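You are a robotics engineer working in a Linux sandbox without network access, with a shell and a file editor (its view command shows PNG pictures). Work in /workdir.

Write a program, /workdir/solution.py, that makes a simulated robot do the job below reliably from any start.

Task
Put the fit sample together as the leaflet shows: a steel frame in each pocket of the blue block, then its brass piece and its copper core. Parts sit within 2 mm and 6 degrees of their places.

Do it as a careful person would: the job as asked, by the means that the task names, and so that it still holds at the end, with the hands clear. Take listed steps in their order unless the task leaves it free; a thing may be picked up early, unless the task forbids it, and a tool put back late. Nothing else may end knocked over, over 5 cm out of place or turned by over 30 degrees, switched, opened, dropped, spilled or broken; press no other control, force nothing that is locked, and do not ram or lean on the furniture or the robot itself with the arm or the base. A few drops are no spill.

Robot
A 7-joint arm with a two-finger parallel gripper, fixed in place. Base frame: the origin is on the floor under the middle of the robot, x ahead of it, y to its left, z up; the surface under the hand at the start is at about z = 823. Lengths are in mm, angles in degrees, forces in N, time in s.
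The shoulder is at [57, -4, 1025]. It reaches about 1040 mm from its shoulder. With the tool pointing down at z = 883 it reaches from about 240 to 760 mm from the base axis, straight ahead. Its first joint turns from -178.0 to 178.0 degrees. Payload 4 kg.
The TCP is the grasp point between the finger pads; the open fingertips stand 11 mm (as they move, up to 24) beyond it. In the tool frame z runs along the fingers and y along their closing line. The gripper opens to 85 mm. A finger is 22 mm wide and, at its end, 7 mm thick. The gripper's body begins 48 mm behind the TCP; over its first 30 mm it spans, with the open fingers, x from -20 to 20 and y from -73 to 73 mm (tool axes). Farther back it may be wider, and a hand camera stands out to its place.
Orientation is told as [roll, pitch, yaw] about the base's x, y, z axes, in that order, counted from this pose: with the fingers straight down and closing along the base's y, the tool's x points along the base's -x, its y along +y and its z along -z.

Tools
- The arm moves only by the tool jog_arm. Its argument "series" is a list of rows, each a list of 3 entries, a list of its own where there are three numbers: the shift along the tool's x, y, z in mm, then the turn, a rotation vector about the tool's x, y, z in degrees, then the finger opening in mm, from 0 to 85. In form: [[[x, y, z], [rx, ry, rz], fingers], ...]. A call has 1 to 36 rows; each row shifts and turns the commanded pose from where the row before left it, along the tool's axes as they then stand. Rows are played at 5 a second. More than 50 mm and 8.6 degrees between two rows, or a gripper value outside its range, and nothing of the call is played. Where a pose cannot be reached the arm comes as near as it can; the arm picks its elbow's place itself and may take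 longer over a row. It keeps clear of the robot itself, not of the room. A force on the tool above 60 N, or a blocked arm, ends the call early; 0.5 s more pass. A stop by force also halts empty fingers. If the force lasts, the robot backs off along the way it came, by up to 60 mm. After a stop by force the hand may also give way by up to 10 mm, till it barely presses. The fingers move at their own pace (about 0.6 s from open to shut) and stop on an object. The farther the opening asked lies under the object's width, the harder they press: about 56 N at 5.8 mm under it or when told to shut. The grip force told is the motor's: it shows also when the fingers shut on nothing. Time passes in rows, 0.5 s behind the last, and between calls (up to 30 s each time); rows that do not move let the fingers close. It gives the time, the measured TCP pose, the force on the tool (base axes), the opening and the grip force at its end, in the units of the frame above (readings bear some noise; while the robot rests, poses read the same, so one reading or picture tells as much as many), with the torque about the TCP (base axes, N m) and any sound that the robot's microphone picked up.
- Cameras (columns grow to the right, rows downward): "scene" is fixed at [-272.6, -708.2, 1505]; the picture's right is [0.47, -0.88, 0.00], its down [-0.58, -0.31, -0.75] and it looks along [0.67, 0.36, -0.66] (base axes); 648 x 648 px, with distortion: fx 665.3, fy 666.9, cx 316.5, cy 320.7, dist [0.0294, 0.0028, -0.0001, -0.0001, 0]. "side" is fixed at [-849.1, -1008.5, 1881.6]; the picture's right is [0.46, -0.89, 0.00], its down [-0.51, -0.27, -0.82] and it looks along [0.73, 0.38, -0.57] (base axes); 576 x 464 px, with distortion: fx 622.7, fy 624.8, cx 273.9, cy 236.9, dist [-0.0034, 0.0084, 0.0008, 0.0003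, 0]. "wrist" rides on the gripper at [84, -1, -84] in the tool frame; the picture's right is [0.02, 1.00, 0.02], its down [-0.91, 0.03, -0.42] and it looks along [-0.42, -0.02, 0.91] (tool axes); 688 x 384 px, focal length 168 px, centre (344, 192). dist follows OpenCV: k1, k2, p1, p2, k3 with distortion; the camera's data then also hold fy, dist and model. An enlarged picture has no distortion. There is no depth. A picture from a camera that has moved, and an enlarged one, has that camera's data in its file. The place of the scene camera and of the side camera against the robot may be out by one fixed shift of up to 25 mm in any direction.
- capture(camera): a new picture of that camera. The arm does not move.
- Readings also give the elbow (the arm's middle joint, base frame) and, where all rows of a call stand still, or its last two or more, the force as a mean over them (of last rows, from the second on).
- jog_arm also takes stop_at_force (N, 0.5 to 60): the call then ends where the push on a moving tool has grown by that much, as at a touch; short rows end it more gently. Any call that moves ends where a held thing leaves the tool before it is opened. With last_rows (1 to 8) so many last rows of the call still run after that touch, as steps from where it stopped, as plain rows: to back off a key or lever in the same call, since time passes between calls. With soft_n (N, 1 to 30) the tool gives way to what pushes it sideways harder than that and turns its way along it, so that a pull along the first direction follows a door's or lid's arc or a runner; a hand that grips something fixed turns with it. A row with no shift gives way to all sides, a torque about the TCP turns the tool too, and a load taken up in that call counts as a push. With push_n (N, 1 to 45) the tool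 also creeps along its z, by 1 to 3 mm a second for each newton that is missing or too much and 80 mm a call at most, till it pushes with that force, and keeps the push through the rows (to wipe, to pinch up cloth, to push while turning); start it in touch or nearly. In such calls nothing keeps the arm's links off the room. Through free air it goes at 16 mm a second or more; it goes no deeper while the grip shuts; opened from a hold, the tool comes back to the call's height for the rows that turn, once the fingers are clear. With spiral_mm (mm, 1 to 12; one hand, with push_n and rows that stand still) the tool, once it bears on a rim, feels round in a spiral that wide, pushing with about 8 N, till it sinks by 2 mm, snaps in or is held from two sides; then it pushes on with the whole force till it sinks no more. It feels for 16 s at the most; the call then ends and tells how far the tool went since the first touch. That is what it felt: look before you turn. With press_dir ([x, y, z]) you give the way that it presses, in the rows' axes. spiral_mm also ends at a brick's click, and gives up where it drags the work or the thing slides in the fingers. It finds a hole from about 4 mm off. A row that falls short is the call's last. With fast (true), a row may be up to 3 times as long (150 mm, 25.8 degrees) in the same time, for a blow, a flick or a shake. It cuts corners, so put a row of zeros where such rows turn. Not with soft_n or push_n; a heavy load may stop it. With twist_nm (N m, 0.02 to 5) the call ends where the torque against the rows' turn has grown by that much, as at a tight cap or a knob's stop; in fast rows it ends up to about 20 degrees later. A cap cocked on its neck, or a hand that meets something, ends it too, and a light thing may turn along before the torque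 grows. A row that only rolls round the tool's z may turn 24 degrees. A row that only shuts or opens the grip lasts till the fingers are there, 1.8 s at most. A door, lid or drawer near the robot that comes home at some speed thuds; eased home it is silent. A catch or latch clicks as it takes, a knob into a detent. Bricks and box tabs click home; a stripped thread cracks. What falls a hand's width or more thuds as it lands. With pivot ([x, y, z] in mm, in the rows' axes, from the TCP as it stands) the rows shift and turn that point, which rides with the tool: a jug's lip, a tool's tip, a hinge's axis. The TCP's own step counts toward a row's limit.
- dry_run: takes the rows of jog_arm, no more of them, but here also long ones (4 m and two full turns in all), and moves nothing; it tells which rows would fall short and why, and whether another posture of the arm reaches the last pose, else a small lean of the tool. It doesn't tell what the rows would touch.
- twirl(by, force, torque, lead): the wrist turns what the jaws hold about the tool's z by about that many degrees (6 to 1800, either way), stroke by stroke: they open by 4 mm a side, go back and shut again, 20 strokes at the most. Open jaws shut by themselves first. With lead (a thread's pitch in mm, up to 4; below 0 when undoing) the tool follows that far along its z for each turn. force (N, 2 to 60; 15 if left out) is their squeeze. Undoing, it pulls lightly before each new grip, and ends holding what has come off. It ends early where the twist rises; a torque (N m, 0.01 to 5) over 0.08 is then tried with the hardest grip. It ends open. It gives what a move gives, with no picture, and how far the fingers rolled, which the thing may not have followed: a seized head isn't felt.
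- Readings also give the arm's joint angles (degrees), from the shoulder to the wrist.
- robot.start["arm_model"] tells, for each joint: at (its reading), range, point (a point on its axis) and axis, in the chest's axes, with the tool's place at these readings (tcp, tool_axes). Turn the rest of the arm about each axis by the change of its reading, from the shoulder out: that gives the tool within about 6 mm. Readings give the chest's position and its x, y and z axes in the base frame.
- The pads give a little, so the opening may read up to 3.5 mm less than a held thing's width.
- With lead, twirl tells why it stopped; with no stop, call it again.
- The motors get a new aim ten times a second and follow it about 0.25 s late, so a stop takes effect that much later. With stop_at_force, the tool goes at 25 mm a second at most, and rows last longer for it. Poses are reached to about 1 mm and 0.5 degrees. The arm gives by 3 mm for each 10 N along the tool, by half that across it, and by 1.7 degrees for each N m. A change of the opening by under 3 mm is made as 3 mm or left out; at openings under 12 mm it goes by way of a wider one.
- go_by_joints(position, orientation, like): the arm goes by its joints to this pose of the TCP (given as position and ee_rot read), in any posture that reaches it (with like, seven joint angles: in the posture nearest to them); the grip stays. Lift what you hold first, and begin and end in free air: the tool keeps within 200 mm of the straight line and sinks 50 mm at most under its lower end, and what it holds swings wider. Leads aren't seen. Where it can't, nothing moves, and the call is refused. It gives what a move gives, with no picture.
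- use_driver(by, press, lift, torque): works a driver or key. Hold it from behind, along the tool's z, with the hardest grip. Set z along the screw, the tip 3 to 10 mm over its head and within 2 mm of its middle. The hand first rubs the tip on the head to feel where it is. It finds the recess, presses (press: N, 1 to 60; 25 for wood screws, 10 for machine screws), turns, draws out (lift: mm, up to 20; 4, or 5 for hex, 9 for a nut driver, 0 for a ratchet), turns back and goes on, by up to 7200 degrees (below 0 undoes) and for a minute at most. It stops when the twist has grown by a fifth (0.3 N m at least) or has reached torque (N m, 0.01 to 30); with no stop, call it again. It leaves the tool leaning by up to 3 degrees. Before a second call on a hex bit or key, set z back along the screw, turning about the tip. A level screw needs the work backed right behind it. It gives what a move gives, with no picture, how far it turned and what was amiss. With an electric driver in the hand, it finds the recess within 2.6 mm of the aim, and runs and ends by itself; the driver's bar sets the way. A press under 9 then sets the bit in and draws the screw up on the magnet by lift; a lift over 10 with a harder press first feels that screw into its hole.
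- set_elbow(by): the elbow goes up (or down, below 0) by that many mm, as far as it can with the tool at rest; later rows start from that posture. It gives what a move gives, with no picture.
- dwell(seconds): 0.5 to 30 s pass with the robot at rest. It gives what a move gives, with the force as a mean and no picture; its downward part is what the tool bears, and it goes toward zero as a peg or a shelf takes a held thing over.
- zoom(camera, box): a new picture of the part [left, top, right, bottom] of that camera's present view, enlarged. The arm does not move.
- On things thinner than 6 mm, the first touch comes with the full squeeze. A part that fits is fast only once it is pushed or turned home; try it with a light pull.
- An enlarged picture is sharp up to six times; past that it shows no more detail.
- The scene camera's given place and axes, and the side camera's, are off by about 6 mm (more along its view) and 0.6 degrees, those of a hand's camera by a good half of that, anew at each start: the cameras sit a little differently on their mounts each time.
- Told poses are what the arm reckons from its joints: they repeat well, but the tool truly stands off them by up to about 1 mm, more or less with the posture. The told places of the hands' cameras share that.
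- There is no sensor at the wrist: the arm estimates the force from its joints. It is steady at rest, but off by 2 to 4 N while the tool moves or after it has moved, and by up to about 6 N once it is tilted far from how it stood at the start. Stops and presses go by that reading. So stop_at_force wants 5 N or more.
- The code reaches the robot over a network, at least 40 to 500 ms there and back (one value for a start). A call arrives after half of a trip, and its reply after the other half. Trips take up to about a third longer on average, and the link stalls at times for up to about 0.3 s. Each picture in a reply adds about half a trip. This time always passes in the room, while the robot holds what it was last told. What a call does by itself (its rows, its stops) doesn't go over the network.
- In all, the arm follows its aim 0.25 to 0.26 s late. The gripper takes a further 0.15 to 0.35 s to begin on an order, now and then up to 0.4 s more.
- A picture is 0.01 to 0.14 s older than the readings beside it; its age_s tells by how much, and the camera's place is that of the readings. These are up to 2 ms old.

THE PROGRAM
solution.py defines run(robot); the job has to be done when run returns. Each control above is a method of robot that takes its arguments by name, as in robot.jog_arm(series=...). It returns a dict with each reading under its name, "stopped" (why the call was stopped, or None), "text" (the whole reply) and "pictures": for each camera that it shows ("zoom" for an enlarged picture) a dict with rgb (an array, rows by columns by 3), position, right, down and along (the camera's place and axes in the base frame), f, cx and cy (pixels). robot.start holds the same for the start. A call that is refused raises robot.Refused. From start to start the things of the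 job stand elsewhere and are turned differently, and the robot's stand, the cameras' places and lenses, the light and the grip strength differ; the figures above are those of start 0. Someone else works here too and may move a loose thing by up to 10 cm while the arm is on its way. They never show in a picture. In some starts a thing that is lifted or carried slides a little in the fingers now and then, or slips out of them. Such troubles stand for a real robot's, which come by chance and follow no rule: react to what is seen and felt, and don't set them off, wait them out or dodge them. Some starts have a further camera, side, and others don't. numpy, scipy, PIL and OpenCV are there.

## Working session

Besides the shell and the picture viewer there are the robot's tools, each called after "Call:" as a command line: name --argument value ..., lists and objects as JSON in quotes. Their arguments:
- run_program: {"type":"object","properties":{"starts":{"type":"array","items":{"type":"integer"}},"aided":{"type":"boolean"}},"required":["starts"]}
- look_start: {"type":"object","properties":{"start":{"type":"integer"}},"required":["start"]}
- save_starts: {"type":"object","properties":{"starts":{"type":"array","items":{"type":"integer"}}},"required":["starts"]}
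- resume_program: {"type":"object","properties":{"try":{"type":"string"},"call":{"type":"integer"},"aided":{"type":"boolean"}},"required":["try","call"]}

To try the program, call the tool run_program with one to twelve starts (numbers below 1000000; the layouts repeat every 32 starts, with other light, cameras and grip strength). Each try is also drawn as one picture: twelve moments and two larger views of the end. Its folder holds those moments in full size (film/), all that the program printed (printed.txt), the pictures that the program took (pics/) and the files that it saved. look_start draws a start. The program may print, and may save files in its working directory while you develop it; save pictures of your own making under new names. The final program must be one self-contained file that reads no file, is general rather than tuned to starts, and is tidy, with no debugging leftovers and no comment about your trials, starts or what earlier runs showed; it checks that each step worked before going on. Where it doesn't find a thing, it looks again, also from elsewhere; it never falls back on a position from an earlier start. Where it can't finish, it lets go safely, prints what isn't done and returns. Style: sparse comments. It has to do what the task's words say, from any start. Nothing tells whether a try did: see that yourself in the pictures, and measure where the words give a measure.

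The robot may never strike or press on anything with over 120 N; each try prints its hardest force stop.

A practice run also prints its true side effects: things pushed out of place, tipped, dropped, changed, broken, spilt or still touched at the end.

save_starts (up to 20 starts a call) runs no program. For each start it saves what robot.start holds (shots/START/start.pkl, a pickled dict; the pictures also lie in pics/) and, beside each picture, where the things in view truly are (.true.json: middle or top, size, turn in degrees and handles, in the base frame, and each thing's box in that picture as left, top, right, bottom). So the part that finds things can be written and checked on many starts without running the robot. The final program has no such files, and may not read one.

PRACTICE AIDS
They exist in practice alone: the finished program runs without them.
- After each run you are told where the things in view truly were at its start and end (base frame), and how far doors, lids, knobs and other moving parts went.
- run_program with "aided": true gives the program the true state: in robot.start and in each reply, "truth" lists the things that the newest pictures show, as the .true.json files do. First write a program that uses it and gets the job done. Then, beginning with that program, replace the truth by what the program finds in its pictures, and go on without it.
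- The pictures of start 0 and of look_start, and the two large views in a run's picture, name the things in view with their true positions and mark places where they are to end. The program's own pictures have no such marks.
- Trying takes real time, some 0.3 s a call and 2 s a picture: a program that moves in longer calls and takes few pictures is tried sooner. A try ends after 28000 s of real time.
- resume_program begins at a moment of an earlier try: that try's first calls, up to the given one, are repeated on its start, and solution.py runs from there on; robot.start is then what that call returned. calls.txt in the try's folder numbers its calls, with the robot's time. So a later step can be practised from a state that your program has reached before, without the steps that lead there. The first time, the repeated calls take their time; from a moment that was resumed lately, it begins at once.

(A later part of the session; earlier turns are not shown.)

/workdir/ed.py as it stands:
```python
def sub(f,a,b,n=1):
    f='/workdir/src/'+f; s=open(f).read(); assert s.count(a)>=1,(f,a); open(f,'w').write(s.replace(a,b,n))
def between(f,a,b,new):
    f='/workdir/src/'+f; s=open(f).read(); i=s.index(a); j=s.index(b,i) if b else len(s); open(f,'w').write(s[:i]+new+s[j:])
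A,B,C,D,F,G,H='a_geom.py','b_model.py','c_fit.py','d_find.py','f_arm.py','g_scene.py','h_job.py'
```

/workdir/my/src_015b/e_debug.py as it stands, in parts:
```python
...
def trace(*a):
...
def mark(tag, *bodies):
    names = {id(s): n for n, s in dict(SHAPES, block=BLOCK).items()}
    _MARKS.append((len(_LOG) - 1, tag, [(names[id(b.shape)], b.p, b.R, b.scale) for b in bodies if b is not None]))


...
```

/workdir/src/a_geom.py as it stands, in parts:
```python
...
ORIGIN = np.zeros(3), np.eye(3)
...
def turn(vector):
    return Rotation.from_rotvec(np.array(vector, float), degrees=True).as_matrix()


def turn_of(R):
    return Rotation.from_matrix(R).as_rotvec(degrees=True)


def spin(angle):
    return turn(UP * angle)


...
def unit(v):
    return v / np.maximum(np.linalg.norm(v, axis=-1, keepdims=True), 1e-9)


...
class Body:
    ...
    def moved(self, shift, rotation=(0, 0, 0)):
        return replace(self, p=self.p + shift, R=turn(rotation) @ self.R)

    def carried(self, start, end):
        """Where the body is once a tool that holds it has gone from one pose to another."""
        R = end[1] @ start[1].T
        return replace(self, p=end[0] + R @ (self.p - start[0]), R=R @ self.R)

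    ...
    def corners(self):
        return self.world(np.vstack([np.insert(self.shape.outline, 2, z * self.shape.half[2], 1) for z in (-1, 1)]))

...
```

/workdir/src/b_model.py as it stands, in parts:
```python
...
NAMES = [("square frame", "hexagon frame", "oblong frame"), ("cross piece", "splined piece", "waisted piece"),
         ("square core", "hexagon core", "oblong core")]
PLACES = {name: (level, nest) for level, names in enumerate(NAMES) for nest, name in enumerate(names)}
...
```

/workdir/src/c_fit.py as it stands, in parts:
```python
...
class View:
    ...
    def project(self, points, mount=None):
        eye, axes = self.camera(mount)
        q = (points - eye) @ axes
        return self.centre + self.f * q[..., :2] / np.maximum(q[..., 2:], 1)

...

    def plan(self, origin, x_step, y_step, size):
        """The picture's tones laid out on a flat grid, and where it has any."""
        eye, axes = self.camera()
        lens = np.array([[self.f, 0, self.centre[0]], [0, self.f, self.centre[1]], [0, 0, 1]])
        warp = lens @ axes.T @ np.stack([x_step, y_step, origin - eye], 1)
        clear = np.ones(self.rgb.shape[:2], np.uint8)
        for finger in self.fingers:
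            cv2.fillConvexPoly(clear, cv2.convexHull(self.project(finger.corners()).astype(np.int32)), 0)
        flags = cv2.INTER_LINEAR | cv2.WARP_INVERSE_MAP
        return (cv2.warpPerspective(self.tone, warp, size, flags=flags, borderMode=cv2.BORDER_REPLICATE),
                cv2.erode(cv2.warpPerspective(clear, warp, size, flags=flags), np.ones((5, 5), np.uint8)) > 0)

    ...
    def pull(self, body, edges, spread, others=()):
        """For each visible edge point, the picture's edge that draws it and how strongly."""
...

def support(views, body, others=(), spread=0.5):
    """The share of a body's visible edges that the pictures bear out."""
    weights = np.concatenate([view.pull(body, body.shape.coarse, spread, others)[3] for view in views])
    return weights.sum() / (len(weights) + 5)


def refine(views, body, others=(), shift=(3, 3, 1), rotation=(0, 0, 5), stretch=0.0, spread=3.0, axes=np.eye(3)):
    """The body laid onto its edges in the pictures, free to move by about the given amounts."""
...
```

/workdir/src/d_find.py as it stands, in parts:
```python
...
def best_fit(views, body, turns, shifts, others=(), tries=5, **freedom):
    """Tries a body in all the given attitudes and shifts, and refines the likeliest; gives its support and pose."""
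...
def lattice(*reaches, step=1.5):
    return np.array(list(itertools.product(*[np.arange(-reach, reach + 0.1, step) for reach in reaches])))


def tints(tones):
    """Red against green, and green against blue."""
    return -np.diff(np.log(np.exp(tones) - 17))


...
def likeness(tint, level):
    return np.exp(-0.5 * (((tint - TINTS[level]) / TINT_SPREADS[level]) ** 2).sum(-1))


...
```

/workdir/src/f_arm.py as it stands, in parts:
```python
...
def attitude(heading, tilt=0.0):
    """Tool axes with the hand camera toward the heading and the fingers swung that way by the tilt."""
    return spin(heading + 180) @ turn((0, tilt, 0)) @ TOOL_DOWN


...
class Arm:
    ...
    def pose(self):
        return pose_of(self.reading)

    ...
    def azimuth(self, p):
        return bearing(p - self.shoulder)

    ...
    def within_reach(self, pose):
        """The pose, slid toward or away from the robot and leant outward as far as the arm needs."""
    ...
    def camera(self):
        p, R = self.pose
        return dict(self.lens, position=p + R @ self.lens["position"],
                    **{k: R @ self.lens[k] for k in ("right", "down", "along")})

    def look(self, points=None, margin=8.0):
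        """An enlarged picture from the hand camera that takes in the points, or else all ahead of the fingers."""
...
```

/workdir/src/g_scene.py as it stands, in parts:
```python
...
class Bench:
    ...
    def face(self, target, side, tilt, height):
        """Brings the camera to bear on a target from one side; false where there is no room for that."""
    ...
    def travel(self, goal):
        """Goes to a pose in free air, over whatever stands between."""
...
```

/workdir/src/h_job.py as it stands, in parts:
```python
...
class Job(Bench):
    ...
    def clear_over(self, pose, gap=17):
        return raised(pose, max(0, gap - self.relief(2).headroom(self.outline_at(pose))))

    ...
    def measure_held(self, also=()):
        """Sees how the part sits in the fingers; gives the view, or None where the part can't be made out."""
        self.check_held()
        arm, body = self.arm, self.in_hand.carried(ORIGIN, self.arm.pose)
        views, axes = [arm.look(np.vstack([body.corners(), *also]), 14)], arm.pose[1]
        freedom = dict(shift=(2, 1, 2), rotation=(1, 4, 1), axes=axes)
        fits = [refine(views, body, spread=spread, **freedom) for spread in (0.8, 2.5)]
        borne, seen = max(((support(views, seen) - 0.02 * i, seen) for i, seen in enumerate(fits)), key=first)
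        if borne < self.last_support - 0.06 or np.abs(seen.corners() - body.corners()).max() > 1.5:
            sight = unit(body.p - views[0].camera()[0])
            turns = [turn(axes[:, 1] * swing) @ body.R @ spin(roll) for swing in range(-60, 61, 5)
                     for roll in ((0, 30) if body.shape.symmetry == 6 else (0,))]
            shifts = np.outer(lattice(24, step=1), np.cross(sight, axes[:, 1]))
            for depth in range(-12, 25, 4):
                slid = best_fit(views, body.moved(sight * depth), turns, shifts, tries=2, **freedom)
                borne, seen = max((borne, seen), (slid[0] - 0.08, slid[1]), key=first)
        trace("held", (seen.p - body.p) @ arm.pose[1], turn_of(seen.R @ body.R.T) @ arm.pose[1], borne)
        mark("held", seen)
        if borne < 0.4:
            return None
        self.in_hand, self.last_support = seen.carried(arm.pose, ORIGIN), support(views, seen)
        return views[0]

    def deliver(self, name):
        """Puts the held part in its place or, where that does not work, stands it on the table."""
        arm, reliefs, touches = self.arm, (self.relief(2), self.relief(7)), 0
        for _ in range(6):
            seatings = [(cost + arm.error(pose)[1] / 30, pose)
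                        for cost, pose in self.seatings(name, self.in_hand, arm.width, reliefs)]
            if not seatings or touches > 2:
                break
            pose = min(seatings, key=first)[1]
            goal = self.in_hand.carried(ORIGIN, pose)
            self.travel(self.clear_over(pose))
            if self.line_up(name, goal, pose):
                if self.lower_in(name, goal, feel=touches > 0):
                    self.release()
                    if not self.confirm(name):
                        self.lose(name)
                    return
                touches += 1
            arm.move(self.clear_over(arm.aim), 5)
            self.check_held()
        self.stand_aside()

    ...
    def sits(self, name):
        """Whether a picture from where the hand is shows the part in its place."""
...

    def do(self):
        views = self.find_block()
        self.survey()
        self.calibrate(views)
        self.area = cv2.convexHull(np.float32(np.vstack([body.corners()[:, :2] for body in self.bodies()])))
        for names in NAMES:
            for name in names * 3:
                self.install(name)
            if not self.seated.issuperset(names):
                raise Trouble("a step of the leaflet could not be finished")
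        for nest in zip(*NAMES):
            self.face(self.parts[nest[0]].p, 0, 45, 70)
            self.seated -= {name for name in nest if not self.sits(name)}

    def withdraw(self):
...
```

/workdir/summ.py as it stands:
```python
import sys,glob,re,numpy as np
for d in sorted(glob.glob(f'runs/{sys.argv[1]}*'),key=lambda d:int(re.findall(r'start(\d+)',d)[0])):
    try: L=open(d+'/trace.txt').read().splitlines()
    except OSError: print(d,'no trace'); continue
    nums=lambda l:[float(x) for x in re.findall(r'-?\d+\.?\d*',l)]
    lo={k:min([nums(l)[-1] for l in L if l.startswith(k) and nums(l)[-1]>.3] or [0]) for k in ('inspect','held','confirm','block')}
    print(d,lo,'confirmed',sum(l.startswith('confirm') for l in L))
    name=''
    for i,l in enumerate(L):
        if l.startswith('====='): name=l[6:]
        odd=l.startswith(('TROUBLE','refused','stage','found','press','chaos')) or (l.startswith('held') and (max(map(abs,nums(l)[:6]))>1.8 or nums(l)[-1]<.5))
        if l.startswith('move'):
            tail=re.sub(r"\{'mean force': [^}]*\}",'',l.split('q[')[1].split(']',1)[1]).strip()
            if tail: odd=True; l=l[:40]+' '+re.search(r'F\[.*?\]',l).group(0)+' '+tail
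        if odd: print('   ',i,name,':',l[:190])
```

View /workdir/my/m.png

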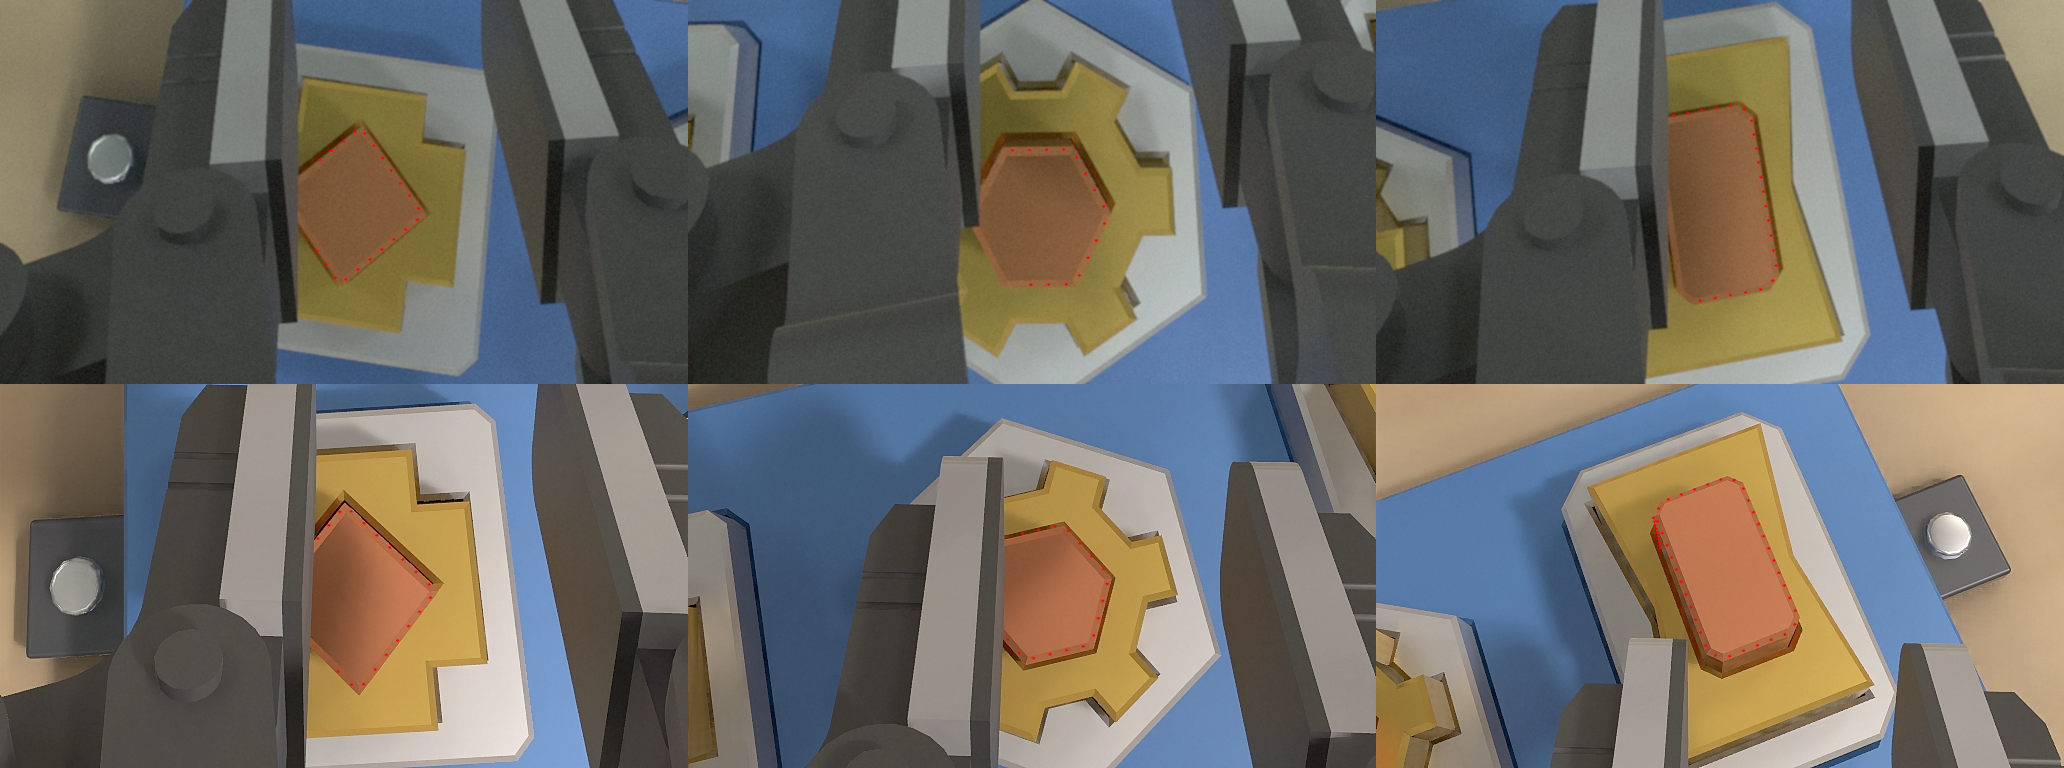

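```bash
cd /workdir && cat > e.py <<'E'
from ed import *
sub(C,'''        clear = np.ones(self.rgb.shape[:2], np.uint8)
        for finger in self.fingers:
            cv2.fillConvexPoly(clear, cv2.convexHull(self.project(finger.corners()).astype(np.int32)), 0)
        flags = cv2.INTER_LINEAR | cv2.WARP_INVERSE_MAP
''','''        clear, flags = np.uint8(~self.covered(self.fingers)), cv2.INTER_LINEAR | cv2.WARP_INVERSE_MAP
''')
sub(C,'''    def plan(self, origin''','''    def covered(self, bodies):
        mask = np.zeros(self.rgb.shape[:2], np.uint8)
        for body in bodies:
            cv2.fillConvexPoly(mask, cv2.convexHull(self.project(body.corners()).astype(np.int32)), 1)
        return mask > 0

    def overlap(self, body, coloured):
        """How well a body's silhouette matches the pixels that have its colour."""
        inside, clear = self.covered([body]), ~self.covered(self.fingers)
        return coloured[clear & inside].sum() / ((clear & inside).sum() + coloured[clear & ~inside].sum() + 1)

    def plan(self, origin''')
sub(C,'''def support(views, body, others=(), spread=0.5):
    """The share of a body's visible edges that the pictures bear out."""
    weights = np.concatenate([view.pull(body, body.shape.coarse, spread, others)[3] for view in views])
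    return weights.sum() / (len(weights) + 5)
''','''def support(views, body, others=(), enough=1.0):
    """The share of a body's visible edges that the pictures bear out."""
    weights = np.concatenate([view.pull(body, body.shape.coarse, 0.5, others)[3] for view in views])
    return np.minimum(weights / enough, 1).sum() / (len(weights) + 5 * enough)
''')
between(H,'''        views, axes = [arm.look(np.vstack([body.corners(), *also]), 14)]''','''    def deliver''','''        view, axes = arm.look(np.vstack([body.corners(), *also]), 14), arm.pose[1]
        coloured = np.minimum(1, 4 * likeness(tints(view.tone) - self.wood, PLACES[self.held][0]))
        freedom = dict(shift=(2, 1, 2), rotation=(1, 4, 1), axes=axes)

        def likeliest(fits):
            return max(fits, key=lambda f: support([view], f[0], enough=0.5) + view.overlap(f[0], coloured) - f[1])[0]

        fits = [(refine([view], body, spread=spread, **freedom), doubt) for spread, doubt in ((0.8, 0), (2.5, 0.01))]
        seen = likeliest(fits)
        if support([view], seen) < self.last_support - 0.06 or np.abs(seen.corners() - body.corners()).max() > 1.5:
            sight = unit(body.p - view.camera()[0])
            turns = [turn(axes[:, 1] * swing) @ body.R @ spin(roll) for swing in range(-60, 61, 5)
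                     for roll in ((0, 30) if body.shape.symmetry == 6 else (0,))]
            shifts = np.outer(lattice(24, step=1), np.cross(sight, axes[:, 1]))
            slid = [best_fit([view], body.moved(sight * depth), turns, shifts, tries=2, **freedom)[1]
                    for depth in range(-12, 25, 4)]
            seen = likeliest(fits + [(seen, 0.08) for seen in slid])
        borne = support([view], seen)
        trace("held", (seen.p - body.p) @ arm.pose[1], turn_of(seen.R @ body.R.T) @ arm.pose[1], borne)
        mark("held", seen)
        if borne < 0.42:
            return None
        self.in_hand, self.last_support = seen.carried(arm.pose, ORIGIN), borne
        return view

''')
sub(H,'''        for nest in zip(*NAMES):
            self.face(self.parts[nest[0]].p, 0, 45, 70)
            self.seated -= {name for name in nest if not self.sits(name)}
''','''        for nest in zip(*NAMES):
            self.review(nest)
''')
sub(H,'''    def do(self):''','''    def review(self, names):
        """Looks once more at the parts of one pocket, from other sides too while any is in doubt."""
        arm, p = self.arm, self.parts[names[0]].p
        for side in (0, -80, 80):
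            if names:
                self.travel(arm.within_reach(self.clear_over((p, attitude(arm.azimuth(p) + side)))))
                names = [name for name in names if not self.sits(name)]
        self.seated -= set(names)

    def do(self):''')
E
python e.py && python build.py dev
```

```text
unused []
1506 lines
```

Call:
run_program --starts '[33,52,53,55,56,57,58,59,61,62,63]' --aided true

```text
start 33: the program ran to its end; ended at 723 s after 457 calls; force stops 0; side effects: none; picture: runs/020_start33/film.png
truly, at the start (base frame, mm): square frame middle [297.0, -256.0, 725.0], turned 138.0 degrees; cross piece middle [596.0, -314.0, 730.0], turned 118.0 degrees; square core middle [377.0, -549.0, 736.0], turned 25.0 degrees; hexagon frame middle [523.0, -334.0, 725.0], turned -34.0 degrees; splined piece middle [390.0, -466.0, 730.0], turned 167.0 degrees; hexagon core middle [181.0, -562.0, 736.0], turned 96.0 degrees; oblong frame middle [-8.0, -640.0, 725.0], turned -26.0 degrees; waisted piece middle [163.0, -409.0, 730.0], turned 52.0 degrees; oblong core middle [158.0, -480.0, 736.0], turned 97.0 degrees
truly, at the end (base frame, mm): square frame middle [395.0, -353.0, 734.0], turned 138.0 degrees; cross piece middle [395.0, -353.0, 740.0], turned 138.0 degrees; square core middle [395.0, -353.0, 746.0], turned 138.0 degrees; hexagon frame middle [345.0, -409.0, 734.0], turned -72.0 degrees; splined piece middle [345.0, -408.0, 740.0], turned 168.0 degrees; hexagon core middle [345.0, -409.0, 746.0], turned 108.0 degrees; oblong frame middle [295.0, -463.0, 734.0], turned 48.0 degrees; waisted piece middle [295.0, -463.0, 740.0], turned 48.0 degrees; oblong core middle [295.0, -463.0, 746.0], turned 48.0 degrees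; leaflet middle [561.0, -618.0, 823.0], turned -138.0 degrees
All nine parts are seen in their places.

start 52: the program ran to its end; ended at 481 s after 340 calls; force stops 0; side effects: none; picture: runs/020_start52/film.png
truly, at the start (base frame, mm): square frame middle [403.0, -509.0, 692.0], turned 58.0 degrees; cross piece middle [516.0, -398.0, 697.0], turned 6.0 degrees; square core middle [125.0, -409.0, 703.0], turned 175.0 degrees; hexagon frame middle [204.0, -278.0, 692.0], turned 71.0 degrees; splined piece middle [249.0, -584.0, 697.0], turned 43.0 degrees; hexagon core middle [282.0, -549.0, 703.0], turned 105.0 degrees; oblong frame middle [346.0, -466.0, 692.0], turned -79.0 degrees; waisted piece middle [117.0, -559.0, 697.0], turned -130.0 degrees; oblong core middle [-1.0, -372.0, 703.0], turned 80.0 degrees
truly, at the end (base frame, mm): square frame middle [327.0, -361.0, 701.0], turned -142.0 degrees; cross piece middle [326.0, -362.0, 707.0], turned 38.0 degrees; square core middle [326.0, -362.0, 712.0], turned 127.0 degrees; hexagon frame middle [274.0, -402.0, 701.0], turned 98.0 degrees; splined piece middle [274.0, -402.0, 707.0], turned 98.0 degrees; hexagon core middle [274.0, -402.0, 712.0], turned 98.0 degrees; oblong frame middle [223.0, -441.0, 701.0], turned -142.0 degrees; waisted piece middle [223.0, -441.0, 707.0], turned -143.0 degrees; oblong core middle [-1.0, -372.0, 703.0], turned 80.0 degrees; leaflet middle [454.0, -672.0, 793.0], turned -143.0 degrees; wire basket middle [572.0, -138.0, 766.0], turned -61.0 degrees
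Stopped: a step of the leaflet could not be finished.
Not done, not seen in place: oblong core.

start 53: the program ran to its end; ended at 582 s after 379 calls; force stops 0; side effects: none; picture: runs/020_start53/film.png
truly, at the start (base frame, mm): square frame middle [156.0, -608.0, 687.0], turned -138.0 degrees; cross piece middle [462.0, -653.0, 693.0], turned 31.0 degrees; square core middle [625.0, -433.0, 698.0], turned -78.0 degrees; hexagon frame middle [415.0, -333.0, 687.0], turned -127.0 degrees; splined piece middle [637.0, -213.0, 693.0], turned -170.0 degrees; hexagon core middle [266.0, -707.0, 698.0], turned 23.0 degrees; oblong frame middle [529.0, -583.0, 687.0], turned 178.0 degrees; waisted piece middle [348.0, -600.0, 693.0], turned -113.0 degrees; oblong core middle [338.0, -451.0, 698.0], turned -158.0 degrees
truly, at the end (base frame, mm): square frame middle [511.0, -422.0, 696.0], turned -131.0 degrees; cross piece middle [511.0, -422.0, 702.0], turned 49.0 degrees; square core middle [511.0, -422.0, 708.0], turned -41.0 degrees; hexagon frame middle [462.0, -477.0, 696.0], turned -71.0 degrees; splined piece middle [462.0, -477.0, 702.0], turned 169.0 degrees; hexagon core middle [462.0, -478.0, 708.0], turned 49.0 degrees; oblong frame middle [415.0, -531.0, 696.0], turned -131.0 degrees; waisted piece middle [414.0, -531.0, 702.0], turned -131.0 degrees; oblong core middle [415.0, -531.0, 708.0], turned -131.0 degrees; large round billet middle [470.0, -160.0, 748.0], turned 172.0 degrees; leaflet middle [775.0, -591.0, 813.0], turned -139.0 degrees
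All nine parts are seen in their places.

start 55: the program ran to its end; ended at 420 s after 304 calls; force stops 0; side effects: none; picture: runs/020_start55/film.png
truly, at the start (base frame, mm): square frame middle [460.0, -564.0, 741.0], turned 57.0 degrees; cross piece middle [547.0, -516.0, 747.0], turned -150.0 degrees; square core middle [-12.0, -683.0, 753.0], turned 172.0 degrees; hexagon frame middle [22.0, -605.0, 741.0], turned -7.0 degrees; splined piece middle [504.0, -285.0, 747.0], turned 159.0 degrees; hexagon core middle [242.0, -640.0, 753.0], turned 46.0 degrees; oblong frame middle [319.0, -674.0, 741.0], turned 48.0 degrees; waisted piece middle [380.0, -499.0, 747.0], turned -69.0 degrees; oblong core middle [263.0, -303.0, 753.0], turned -81.0 degrees
truly, at the end (base frame, mm): square frame middle [337.0, -421.0, 751.0], turned 35.0 degrees; cross piece middle [337.0, -421.0, 757.0], turned -145.0 degrees; square core middle [337.0, -420.0, 763.0], turned 125.0 degrees; hexagon frame middle [276.0, -463.0, 751.0], turned 35.0 degrees; splined piece middle [276.0, -463.0, 757.0], turned 155.0 degrees; hexagon core middle [276.0, -463.0, 763.0], turned 35.0 degrees; oblong frame middle [217.0, -505.0, 751.0], turned 35.0 degrees; waisted piece middle [217.0, -505.0, 757.0], turned -145.0 degrees; oblong core middle [217.0, -505.0, 763.0], turned -145.0 degrees
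All nine parts are seen in their places.

start 56: the program ran to its end; ended at 489 s after 316 calls; force stops 0; side effects: none; picture: runs/020_start56/film.png
truly, at the start (base frame, mm): square frame middle [670.0, -213.0, 692.0], turned 123.0 degrees; cross piece middle [568.0, -377.0, 697.0], turned -152.0 degrees; square core middle [632.0, -429.0, 703.0], turned 132.0 degrees; hexagon frame middle [409.0, -108.0, 692.0], turned 78.0 degrees; splined piece middle [293.0, -300.0, 697.0], turned -135.0 degrees; hexagon core middle [465.0, -17.0, 703.0], turned -151.0 degrees; oblong frame middle [428.0, -217.0, 692.0], turned -165.0 degrees; waisted piece middle [811.0, -137.0, 697.0], turned -114.0 degrees; oblong core middle [611.0, -184.0, 703.0], turned -29.0 degrees
truly, at the end (base frame, mm): square frame middle [536.0, -213.0, 701.0], turned 143.0 degrees; cross piece middle [536.0, -213.0, 707.0], turned -127.0 degrees; square core middle [537.0, -213.0, 712.0], turned 53.0 degrees; hexagon frame middle [492.0, -272.0, 701.0], turned 53.0 degrees; splined piece middle [492.0, -272.0, 707.0], turned -127.0 degrees; hexagon core middle [492.0, -272.0, 712.0], turned -128.0 degrees; oblong frame middle [448.0, -330.0, 701.0], turned -127.0 degrees; waisted piece middle [448.0, -329.0, 707.0], turned -127.0 degrees; oblong core middle [448.0, -329.0, 712.0], turned -127.0 degrees; cutting gel tub middle [267.0, -479.0, 732.0], turned -37.0 degrees; leaflet middle [746.0, -530.0, 802.0], turned -126.0 degrees
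All nine parts are seen in their places.

start 57: the program ran to its end; ended at 515 s after 328 calls; force stops 0; side effects: none; picture: runs/020_start57/film.png
truly, at the start (base frame, mm): square frame middle [130.0, -596.0, 657.0], turned 100.0 degrees; cross piece middle [481.0, -502.0, 663.0], turned -106.0 degrees; square core middle [270.0, -588.0, 668.0], turned 52.0 degrees; hexagon frame middle [222.0, -357.0, 657.0], turned -155.0 degrees; splined piece middle [557.0, -261.0, 663.0], turned -137.0 degrees; hexagon core middle [626.0, -433.0, 668.0], turned -23.0 degrees; oblong frame middle [295.0, -282.0, 657.0], turned 115.0 degrees; waisted piece middle [170.0, -506.0, 663.0], turned 29.0 degrees; oblong core middle [214.0, -614.0, 668.0], turned 65.0 degrees; leaflet middle [593.0, -694.0, 771.0], turned -139.0 degrees
truly, at the end (base frame, mm): square frame middle [401.0, -404.0, 666.0], turned 130.0 degrees; cross piece middle [401.0, -404.0, 672.0], turned -140.0 degrees; square core middle [401.0, -404.0, 677.0], turned 40.0 degrees; hexagon frame middle [348.0, -448.0, 666.0], turned -140.0 degrees; splined piece middle [348.0, -448.0, 672.0], turned -140.0 degrees; hexagon core middle [348.0, -449.0, 677.0], turned -21.0 degrees; oblong frame middle [297.0, -491.0, 666.0], turned 40.0 degrees; waisted piece middle [296.0, -491.0, 672.0], turned 40.0 degrees; oblong core middle [296.0, -491.0, 677.0], turned 40.0 degrees; leaflet middle [593.0, -694.0, 771.0], turned -139.0 degrees
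All nine parts are seen in their places.

start 58: the program ran to its end; ended at 596 s after 366 calls; force stops 0; side effects: none; picture: runs/020_start58/film.png
truly, at the start (base frame, mm): square frame middle [127.0, -684.0, 908.0], turned 75.0 degrees; cross piece middle [319.0, -514.0, 915.0], turned -172.0 degrees; square core middle [196.0, -607.0, 922.0], turned 11.0 degrees; hexagon frame middle [109.0, -528.0, 908.0], turned 70.0 degrees; splined piece middle [483.0, -176.0, 915.0], turned -58.0 degrees; hexagon core middle [238.0, -617.0, 922.0], turned -129.0 degrees; oblong frame middle [578.0, -401.0, 908.0], turned 148.0 degrees; waisted piece middle [485.0, -349.0, 915.0], turned 49.0 degrees; oblong core middle [401.0, -315.0, 922.0], turned 151.0 degrees
truly, at the end (base frame, mm): square frame middle [370.0, -371.0, 920.0], turned 36.0 degrees; cross piece middle [370.0, -371.0, 927.0], turned -144.0 degrees; square core middle [370.0, -372.0, 934.0], turned 126.0 degrees; hexagon frame middle [307.0, -417.0, 920.0], turned 96.0 degrees; splined piece middle [307.0, -416.0, 927.0], turned -84.0 degrees; hexagon core middle [307.0, -416.0, 934.0], turned -144.0 degrees; oblong frame middle [246.0, -461.0, 920.0], turned 36.0 degrees; waisted piece middle [246.0, -461.0, 927.0], turned 36.0 degrees; oblong core middle [246.0, -461.0, 934.0], turned -144.0 degrees; leaflet middle [567.0, -711.0, 1052.0], turned -148.0 degrees
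All nine parts are seen in their places.

start 59: the program ran to its end; ended at 412 s after 330 calls; force stops 0; side effects: none; picture: runs/020_start59/film.png
truly, at the start (base frame, mm): square frame middle [122.0, -599.0, 671.0], turned 167.0 degrees; cross piece middle [483.0, -576.0, 676.0], turned 47.0 degrees; square core middle [687.0, -309.0, 681.0], turned -141.0 degrees; hexagon frame middle [258.0, -389.0, 671.0], turned 66.0 degrees; splined piece middle [393.0, -390.0, 676.0], turned -35.0 degrees; hexagon core middle [599.0, -353.0, 681.0], turned -67.0 degrees; oblong frame middle [533.0, -348.0, 671.0], turned 171.0 degrees; waisted piece middle [339.0, -592.0, 676.0], turned -9.0 degrees; oblong core middle [380.0, -287.0, 681.0], turned -33.0 degrees
truly, at the end (base frame, mm): square frame middle [462.0, -430.0, 680.0], turned -140.0 degrees; cross piece middle [462.0, -430.0, 685.0], turned 40.0 degrees; square core middle [462.0, -430.0, 690.0], turned -140.0 degrees; hexagon frame middle [410.0, -474.0, 680.0], turned 100.0 degrees; splined piece middle [410.0, -474.0, 685.0], turned -20.0 degrees; hexagon core middle [410.0, -474.0, 690.0], turned -80.0 degrees; oblong frame middle [360.0, -516.0, 680.0], turned -140.0 degrees; waisted piece middle [360.0, -516.0, 685.0], turned 40.0 degrees; oblong core middle [360.0, -516.0, 690.0], turned -139.0 degrees; leaflet middle [642.0, -685.0, 775.0], turned -143.0 degrees
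All nine parts are seen in their places.

start 61: the program ran to its end; ended at 483 s after 326 calls; force stops 0; side effects: none; picture: runs/020_start61/film.png
truly, at the start (base frame, mm): square frame middle [624.0, -209.0, 720.0], turned 3.0 degrees; cross piece middle [337.0, -645.0, 726.0], turned -99.0 degrees; square core middle [542.0, -243.0, 732.0], turned 13.0 degrees; hexagon frame middle [467.0, -479.0, 720.0], turned 101.0 degrees; splined piece middle [305.0, -349.0, 726.0], turned -174.0 degrees; hexagon core middle [248.0, -563.0, 732.0], turned 74.0 degrees; oblong frame middle [554.0, -119.0, 720.0], turned 164.0 degrees; waisted piece middle [399.0, -515.0, 726.0], turned -70.0 degrees; oblong core middle [150.0, -380.0, 732.0], turned -53.0 degrees; way oil bottle middle [381.0, -87.0, 800.0], turned -28.0 degrees
truly, at the end (base frame, mm): square frame middle [447.0, -330.0, 730.0], turned 53.0 degrees; cross piece middle [447.0, -330.0, 735.0], turned -37.0 degrees; square core middle [447.0, -330.0, 741.0], turned -37.0 degrees; hexagon frame middle [403.0, -389.0, 730.0], turned 172.0 degrees; splined piece middle [403.0, -388.0, 735.0], turned -128.0 degrees; hexagon core middle [402.0, -388.0, 741.0], turned 53.0 degrees; oblong frame middle [359.0, -445.0, 730.0], turned 53.0 degrees; waisted piece middle [359.0, -445.0, 735.0], turned -127.0 degrees; oblong core middle [359.0, -446.0, 741.0], turned 53.0 degrees; way oil bottle middle [381.0, -87.0, 800.0], turned -28.0 degrees; leaflet middle [697.0, -574.0, 838.0], turned -124.0 degrees
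All nine parts are seen in their places.

start 62: the program ran to its end; ended at 474 s after 330 calls; force stops 0; side effects: none; picture: runs/020_start62/film.png
truly, at the start (base frame, mm): square frame middle [466.0, -221.0, 670.0], turned -65.0 degrees; cross piece middle [338.0, -610.0, 676.0], turned 81.0 degrees; square core middle [493.0, -515.0, 681.0], turned -105.0 degrees; hexagon frame middle [529.0, -383.0, 670.0], turned -171.0 degrees; splined piece middle [467.0, -481.0, 676.0], turned -99.0 degrees; hexagon core middle [469.0, -308.0, 681.0], turned 54.0 degrees; oblong frame middle [192.0, -337.0, 670.0], turned 29.0 degrees; waisted piece middle [363.0, -531.0, 676.0], turned 123.0 degrees; oblong core middle [226.0, -309.0, 681.0], turned 24.0 degrees
truly, at the end (base frame, mm): square frame middle [428.0, -371.0, 679.0], turned -45.0 degrees; cross piece middle [428.0, -371.0, 685.0], turned 135.0 degrees; square core middle [428.0, -371.0, 690.0], turned -135.0 degrees; hexagon frame middle [380.0, -418.0, 679.0], turned 165.0 degrees; splined piece middle [380.0, -418.0, 685.0], turned -75.0 degrees; hexagon core middle [381.0, -418.0, 690.0], turned 45.0 degrees; oblong frame middle [334.0, -464.0, 679.0], turned 44.0 degrees; waisted piece middle [334.0, -464.0, 685.0], turned 44.0 degrees; oblong core middle [334.0, -464.0, 690.0], turned 44.0 degrees; way oil bottle middle [456.0, -39.0, 749.0], turned 76.0 degrees; leaflet middle [537.0, -697.0, 780.0], turned -132.0 degrees
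All nine parts are seen in their places.

start 63: the program ran to its end; ended at 459 s after 314 calls; force stops 0; side effects: none; picture: runs/020_start63/film.png
truly, at the start (base frame, mm): square frame middle [477.0, -612.0, 833.0], turned -132.0 degrees; cross piece middle [267.0, -509.0, 840.0], turned -126.0 degrees; square core middle [418.0, -411.0, 846.0], turned -79.0 degrees; hexagon frame middle [709.0, -230.0, 833.0], turned 33.0 degrees; splined piece middle [594.0, -119.0, 840.0], turned 165.0 degrees; hexagon core middle [369.0, -725.0, 846.0], turned 116.0 degrees; oblong frame middle [341.0, -576.0, 833.0], turned 2.0 degrees; waisted piece middle [648.0, -266.0, 840.0], turned 21.0 degrees; oblong core middle [503.0, -286.0, 846.0], turned 5.0 degrees
truly, at the end (base frame, mm): square frame middle [560.0, -365.0, 844.0], turned -126.0 degrees; cross piece middle [560.0, -365.0, 851.0], turned -126.0 degrees; square core middle [560.0, -365.0, 857.0], turned -36.0 degrees; hexagon frame middle [513.0, -429.0, 844.0], turned -6.0 degrees; splined piece middle [513.0, -429.0, 851.0], turned 114.0 degrees; hexagon core middle [513.0, -429.0, 857.0], turned 114.0 degrees; oblong frame middle [467.0, -491.0, 844.0], turned 54.0 degrees; waisted piece middle [467.0, -491.0, 851.0], turned 54.0 degrees; oblong core middle [468.0, -491.0, 857.0], turned 54.0 degrees; leaflet middle [839.0, -511.0, 964.0], turned -116.0 degrees
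All nine parts are seen in their places.
```

```bash
cd /workdir && python summ.py 020; grep -vE "^(move|jog|dwell|picture)" runs/020_start52/trace.txt | sed -n '1,22p;/===== oblong core/,$p' | cut -c1-200 | head -70
```

```text
runs/020_start33 {'inspect': 0.66, 'held': 0.63, 'confirm': 0.69, 'block': 0.7} confirmed 18
    222 oblong frame : move [ 298.47 -467.01  821.6 ] [-121.77  F[3.3, 2.2, -0.7] the held thing left the tool; the commanded pose is now the measured one
    224 oblong frame : TROUBLE Trouble('the oblong frame is not where it should be')
    251 oblong frame : found oblong frame 0.69 (array([ 156.03, -603.61,  724.17]), 0.1428085966895926, -0.08457017959881341, True)
    407 splined piece : move [ 344.77 -408.23  769.34] [-0.17  0 F[-2.1, 3.1, -1.9] stopped in row 5: the force on the tool changed by as much as was asked; the commanded pose now lies on the row's line, as far alo
    427 splined piece : move [ 345.2  -408.5   770.68] [-0.4   0 F[-1.8, 0.7, -1.9] stopped in row 5: the force on the tool changed by as much as was asked; the commanded pose now lies on the row's line, as far alo
    431 splined piece : move [ 345.1 -408.7  783.3] [ -1.3   0.8 F[1.7, 1.2, -2.8] stopped in row 4: it sank and bears again, or is held from two sides; the commanded pose is now the measured one
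    467 waisted piece : move [ 163.31 -412.75  809.7 ] [-0.11 -0 F[0.0, -0.1, 0.2] the held thing left the tool; the commanded pose is now the measured one
    469 waisted piece : TROUBLE Trouble('the waisted piece is not where it should be')
    496 waisted piece : found waisted piece 0.65 (array([ 113.71, -426.99,  728.76]), 89.57382244477672, -0.08668098038049266, True)
    522 waisted piece : held [-0.29 -0.59  1.38] [ 0.04 -3.08 -0.11] 0.67
    572 square core : move [ 395.73 -353.21  826.22] [   3.37  F[1.4, 0.9, 0.7] the held thing left the tool; the commanded pose is now the measured one
    574 square core : TROUBLE Trouble('the square core is not where it should be')
    601 square core : found square core 0.79 (array([ 359.72, -510.27,  720.59]), 89.60166177707843, 0.1747887946348783, True)
    602 square core : stage True 58 51.72 16.88 32.88 [  0.19 -25.    -0.04] [-71.38  52.58   0.    92.94 -47.05  30.31 -78.23]
    608 square core : stage True 64 52.32 16.88 32.88 [  0.12 -25.    -0.03] [-71.36  52.6    0.    92.89 -47.01  30.33 -78.46]
runs/020_start52 {'inspect': 0.78, 'held': 0.69, 'confirm': 0.77, 'block': 0.75} confirmed 8
    261 cross piece : move [ 520.37 -401.28  756.6 ] [-0.07  0 F[-1.4, -0.5, 0.3] the held thing left the tool; the commanded pose is now the measured one
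    263 cross piece : TROUBLE Trouble('the cross piece is not where it should be')
    291 cross piece : found cross piece 0.65 (array([ 498.89, -397.98,  697.21]), 0.42142163805808835, -0.7840576883054382, True)
    378 splined piece : move [ 273.6  -401.6   738.56] [ 0.    0 F[-0.9, 0.8, -1.6] stopped in row 4: the force on the tool changed by as much as was asked; the commanded pose now lies on the row's line, as far alo
    398 splined piece : move [ 274.1 -401.5  738.6] [-0.4  0.7 1 F[-0.1, 0.1, -1.6] stopped in row 4: the force on the tool changed by as much as was asked; the commanded pose now lies on the row's line, as far alo
    595 oblong core : TROUBLE Trouble('there is no free way for the hand')
    601 oblong core : TROUBLE Trouble('there is no free way for the hand')
    606 oblong core : TROUBLE Trouble('there is no free way for the hand')
    611 oblong core : TROUBLE Trouble('there is no free way for the hand')
    616 oblong core : TROUBLE Trouble('there is no free way for the hand')
    621 oblong core : TROUBLE Trouble('there is no free way for the hand')
    626 oblong core : TROUBLE Trouble('there is no free way for the hand')
    631 oblong core : TROUBLE Trouble('there is no free way for the hand')
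    636 oblong core : TROUBLE Trouble('there is no free way for the hand')
    641 oblong core : TROUBLE Trouble('there is no free way for the hand')
    646 oblong core : TROUBLE Trouble('there is no free way for the hand')
    651 oblong core : TROUBLE Trouble('there is no free way for the hand')
    656 oblong core : TROUBLE Trouble('there is no free way for the hand')
    661 oblong core : TROUBLE Trouble('there is no free way for the hand')
    666 oblong core : TROUBLE Trouble('there is no free way for the hand')
runs/020_start53 {'inspect': 0.8, 'held': 0.76, 'confirm': 0.75, 'block': 0.74} confirmed 18
    326 splined piece : TROUBLE Trouble('the splined piece is not where it should be')
    352 splined piece : found splined piece 0.70 (array([ 585.74, -219.58,  693.03]), 0.4927091041285821, -0.20005521127450265, True)
    431 waisted piece : move [ 349.36 -605.71  771.4 ] [ 0.84 -1 F[-0.1, -1.6, 0.5] the held thing left the tool; the commanded pose is now the measured one
    433 waisted piece : TROUBLE Trouble('the waisted piece is not where it should be')
    460 waisted piece : found waisted piece 0.66 (array([ 365.94, -612.71,  692.49]), 0.4612294626530911, -0.7957828952186219, True)
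runs/020_start55 {'inspect': 0.76, 'held': 0.69, 'confirm': 0.7, 'block': 0.75} confirmed 18
runs/020_start56 {'inspect': 0.75, 'held': 0.59, 'confirm': 0.67, 'block': 0.69} confirmed 18
runs/020_start57 {'inspect': 0.79, 'held': 0.69, 'confirm': 0.69, 'block': 0.7} confirmed 18
    502 hexagon core : held [ 2.59  0.24 -0.8 ] [0.12 3.49 0.45] 0.70
    515 hexagon core : held [-0.83 -0.26 -0.61] [ 0.17 -2.08 -0.11] 0.71
runs/020_start58 {'inspect': 0.67, 'held': 0.65, 'confirm': 0.63, 'block': 0.7} confirmed 18
    433 square core : move [ 370.64 -370.83 1023.95] [ -49.34  F[4.8, 2.0, 0.9] the held thing left the tool; the commanded pose is now the measured one
    435 square core : TROUBLE Trouble('the square core is not where it should be')
    462 square core : found square core 0.77 (array([ 283.13, -549.47,  900.97]), 89.88455519328623, 0.370110806090338, True)
    463 square core : stage True 75 39.90 17.27 27.27 [  0.08 -25.    -0.02] [ -79.06   34.7     0.     87.91  -28.83   46.54 -105.81]
    469 square core : stage True 76 40.94 17.27 27.27 [  0.08 -25.    -0.02] [ -79.08   34.65    0.     88.    -28.84   46.48 -105.85]
runs/020_start59 {'inspect': 0.82, 'held': 0.64, 'confirm': 0.72, 'block': 0.74} confirmed 18
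    172 hexagon frame : held [0.08 0.42 8.99] [-0.01 -0.07  0.26] 0.78
    492 hexagon core : held [1.42 0.07 0.37] [0.11 6.97 0.14] 0.71
    497 hexagon core : held [-1.51  0.11 -0.58] [-0.12 -7.22 -0.06] 0.71
runs/020_start61 {'inspect': 0.71, 'held': 0.68, 'confirm': 0.59, 'block': 0.73} confirmed 18
runs/020_start62 {'inspect': 0.77, 'held': 0.68, 'confirm': 0.71, 'block': 0.76} confirmed 18
    346 splined piece : move [ 380.1  -418.8   716.36] [ 0.1  -0 F[-1.3, 1.4, -0.5] stopped in row 5: the force on the tool changed by as much as was asked; the commanded pose now lies on the row's line, as far alo
    514 hexagon core : held [-0.93 -1.61  1.91] [-0.74  0.83  1.03] 0.83
    565 oblong core : held [-0.45 -1.11  0.14] [-1.19 -0.05  2.17] 0.86
runs/020_start63 {'inspect': 0.72, 'held': 0.7, 'confirm': 0.69, 'block': 0.73} confirmed 18
slab 1.90 None
slab 1.90 None
slab 0.61 (array([ 270.93, -416.26,  696.8 ]), 37.79608154296875)
slab 0.64 (array([ 275.14, -401.85,  696.8 ]), 37.639060974121094)
slab 0.61 (array([ 275.17, -400.26,  696.8 ]), 37.5853271484375)
ways [ 275.09 -400.89  697.81] [(0.5781384953956114, array([ 274.11, -401.93,  695.48]), array([0.89, 0.89, 0.96])), (0.755851404548741, array([ 274.19, -401.8 ,  695.54]), array([0.89, 0.89, 0.93]))]
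block [ 274.19 -401.8   695.54] [0.89 0.89 0.93] [-0.24  0.72  0.26  0.25  0.1   0.06] 680.24 0.76
spot oblong frame 0.67 0.56 [ 347.4  -466.97  693.11]
spot oblong core 0.64 0.63 [  -0.72 -372.    703.64]
spot waisted piece 0.63 0.55 [ 117.42 -560.25  698.19]
spot square frame 0.62 0.57 [ 403.58 -509.94  693.43]
spot hexagon frame 0.59 0.51 [ 204.38 -278.47  692.73]
spot hexagon core 0.57 0.48 [ 282.61 -549.3   703.79]
spot square core 0.56 0.55 [ 124.17 -409.55  703.72]
spot cross piece 0.52 0.49 [ 517.04 -398.02  698.38]
spot splined piece 0.46 0.37 [ 249.06 -584.09  698.41]
block [ 274.3  -401.86  695.55] [0.88 0.88 0.92] [ 0.66 -1.2   3.35  0.08  0.11 -0.38] 680.35 0.75
===== square frame
grasp 44 32.70 28.36 46.14 62.14 [0. 0. 0.] [ -56.02   62.16    0.     67.3    -0.     50.54 -156.06]
inspect [ 0.89  0.16 -1.38] [0.   0.   0.16] [0.89 0.89 0.93] -1.45 0.83
grasp 44 33.49 29.21 46.14 62.14 [0. 0. 0.] [ -55.94   62.33    0.     67.19   -0.     50.48 -155.97]
inspect [ 0.07 -0.02  0.5 ] [ 0.    0.   -0.06] [0.89 0.89 0.93] -0.97 0.78
===== oblong core
grasp 38 20.59 3.83 24.85 40.85 [0. 0. 0.] [-99.26  41.76   0.   120.36  -0.    17.88  -3.22]
TROUBLE Trouble('there is no free way for the hand')
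===== oblong core
grasp 38 20.59 3.83 24.85 40.85 [0. 0. 0.] [-99.26  41.76   0.   120.36  -0.    17.88  -3.22]
TROUBLE Trouble('there is no free way for the hand')
===== oblong core
grasp 38 20.59 3.83 24.85 40.85 [0. 0. 0.] [-99.26  41.76   0.   120.36  -0.    17.88  -3.22]
TROUBLE Trouble('there is no free way for the hand')
===== oblong core
grasp 38 20.59 3.83 24.85 40.85 [0. 0. 0.] [-99.26  41.76   0.   120.36  -0.    17.88  -3.22]
TROUBLE Trouble('there is no free way for the hand')
===== oblong core
grasp 38 20.59 3.83 24.85 40.85 [0. 0. 0.] [-99.26  41.76   0.   120.36  -0.    17.88  -3.22]
TROUBLE Trouble('there is no free way for the hand')
===== oblong core
grasp 38 20.59 3.83 24.85 40.85 [0. 0. 0.] [-99.26  41.76   0.   120.36  -0.    17.88  -3.22]
TROUBLE Trouble('there is no free way for the hand')
===== oblong core
grasp 38 20.59 3.83 24.85 40.85 [0. 0. 0.] [-99.26  41.76   0.   120.36  -0.    17.88  -3.22]
TROUBLE Trouble('there is no free way for the hand')
===== oblong core
grasp 38 20.59 3.83 24.85 40.85 [0. 0. 0.] [-99.26  41.76   0.   120.36  -0.    17.88  -3.22]
TROUBLE Trouble('there is no free way for the hand')
===== oblong core
grasp 38 20.59 3.83 24.85 40.85 [0. 0. 0.] [-99.26  41.76   0.   120.36  -0.    17.88  -3.22]
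TROUBLE Trouble('there is no free way for the hand')
===== oblong core
grasp 38 20.59 3.83 24.85 40.85 [0. 0. 0.] [-99.26  41.76   0.   120.36  -0.    17.88  -3.22]
TROUBLE Trouble('there is no free way for the hand')
===== oblong core
grasp 38 20.59 3.83 24.85 40.85 [0. 0. 0.] [-99.26  41.76   0.   120.36  -0.    17.88  -3.22]
TROUBLE Trouble('there is no free way for the hand')
===== oblong core
grasp 38 20.59 3.83 24.85 40.85 [0. 0. 0.] [-99.26  41.76   0.   120.36  -0.    17.88  -3.22]
TROUBLE Trouble('there is no free way for the hand')
===== oblong core
grasp 38 20.59 3.83 24.85 40.85 [0. 0. 0.] [-99.26  41.76   0.   120.36  -0.    17.88  -3.22]
TROUBLE Trouble('there is no free way for the hand')
===== oblong core
grasp 38 20.59 3.83 24.85 40.85 [0. 0. 0.] [-99.26  41.76   0.   120.36  -0.    17.88  -3.22]
TROUBLE Trouble('there is no free way for the hand')
===== oblong core
grasp 38 20.59 3.83 24.85 40.85 [0. 0. 0.] [-99.26  41.76   0.   120.36  -0.    17.88  -3.22]
TROUBLE Trouble('there is no free way for the hand')
```

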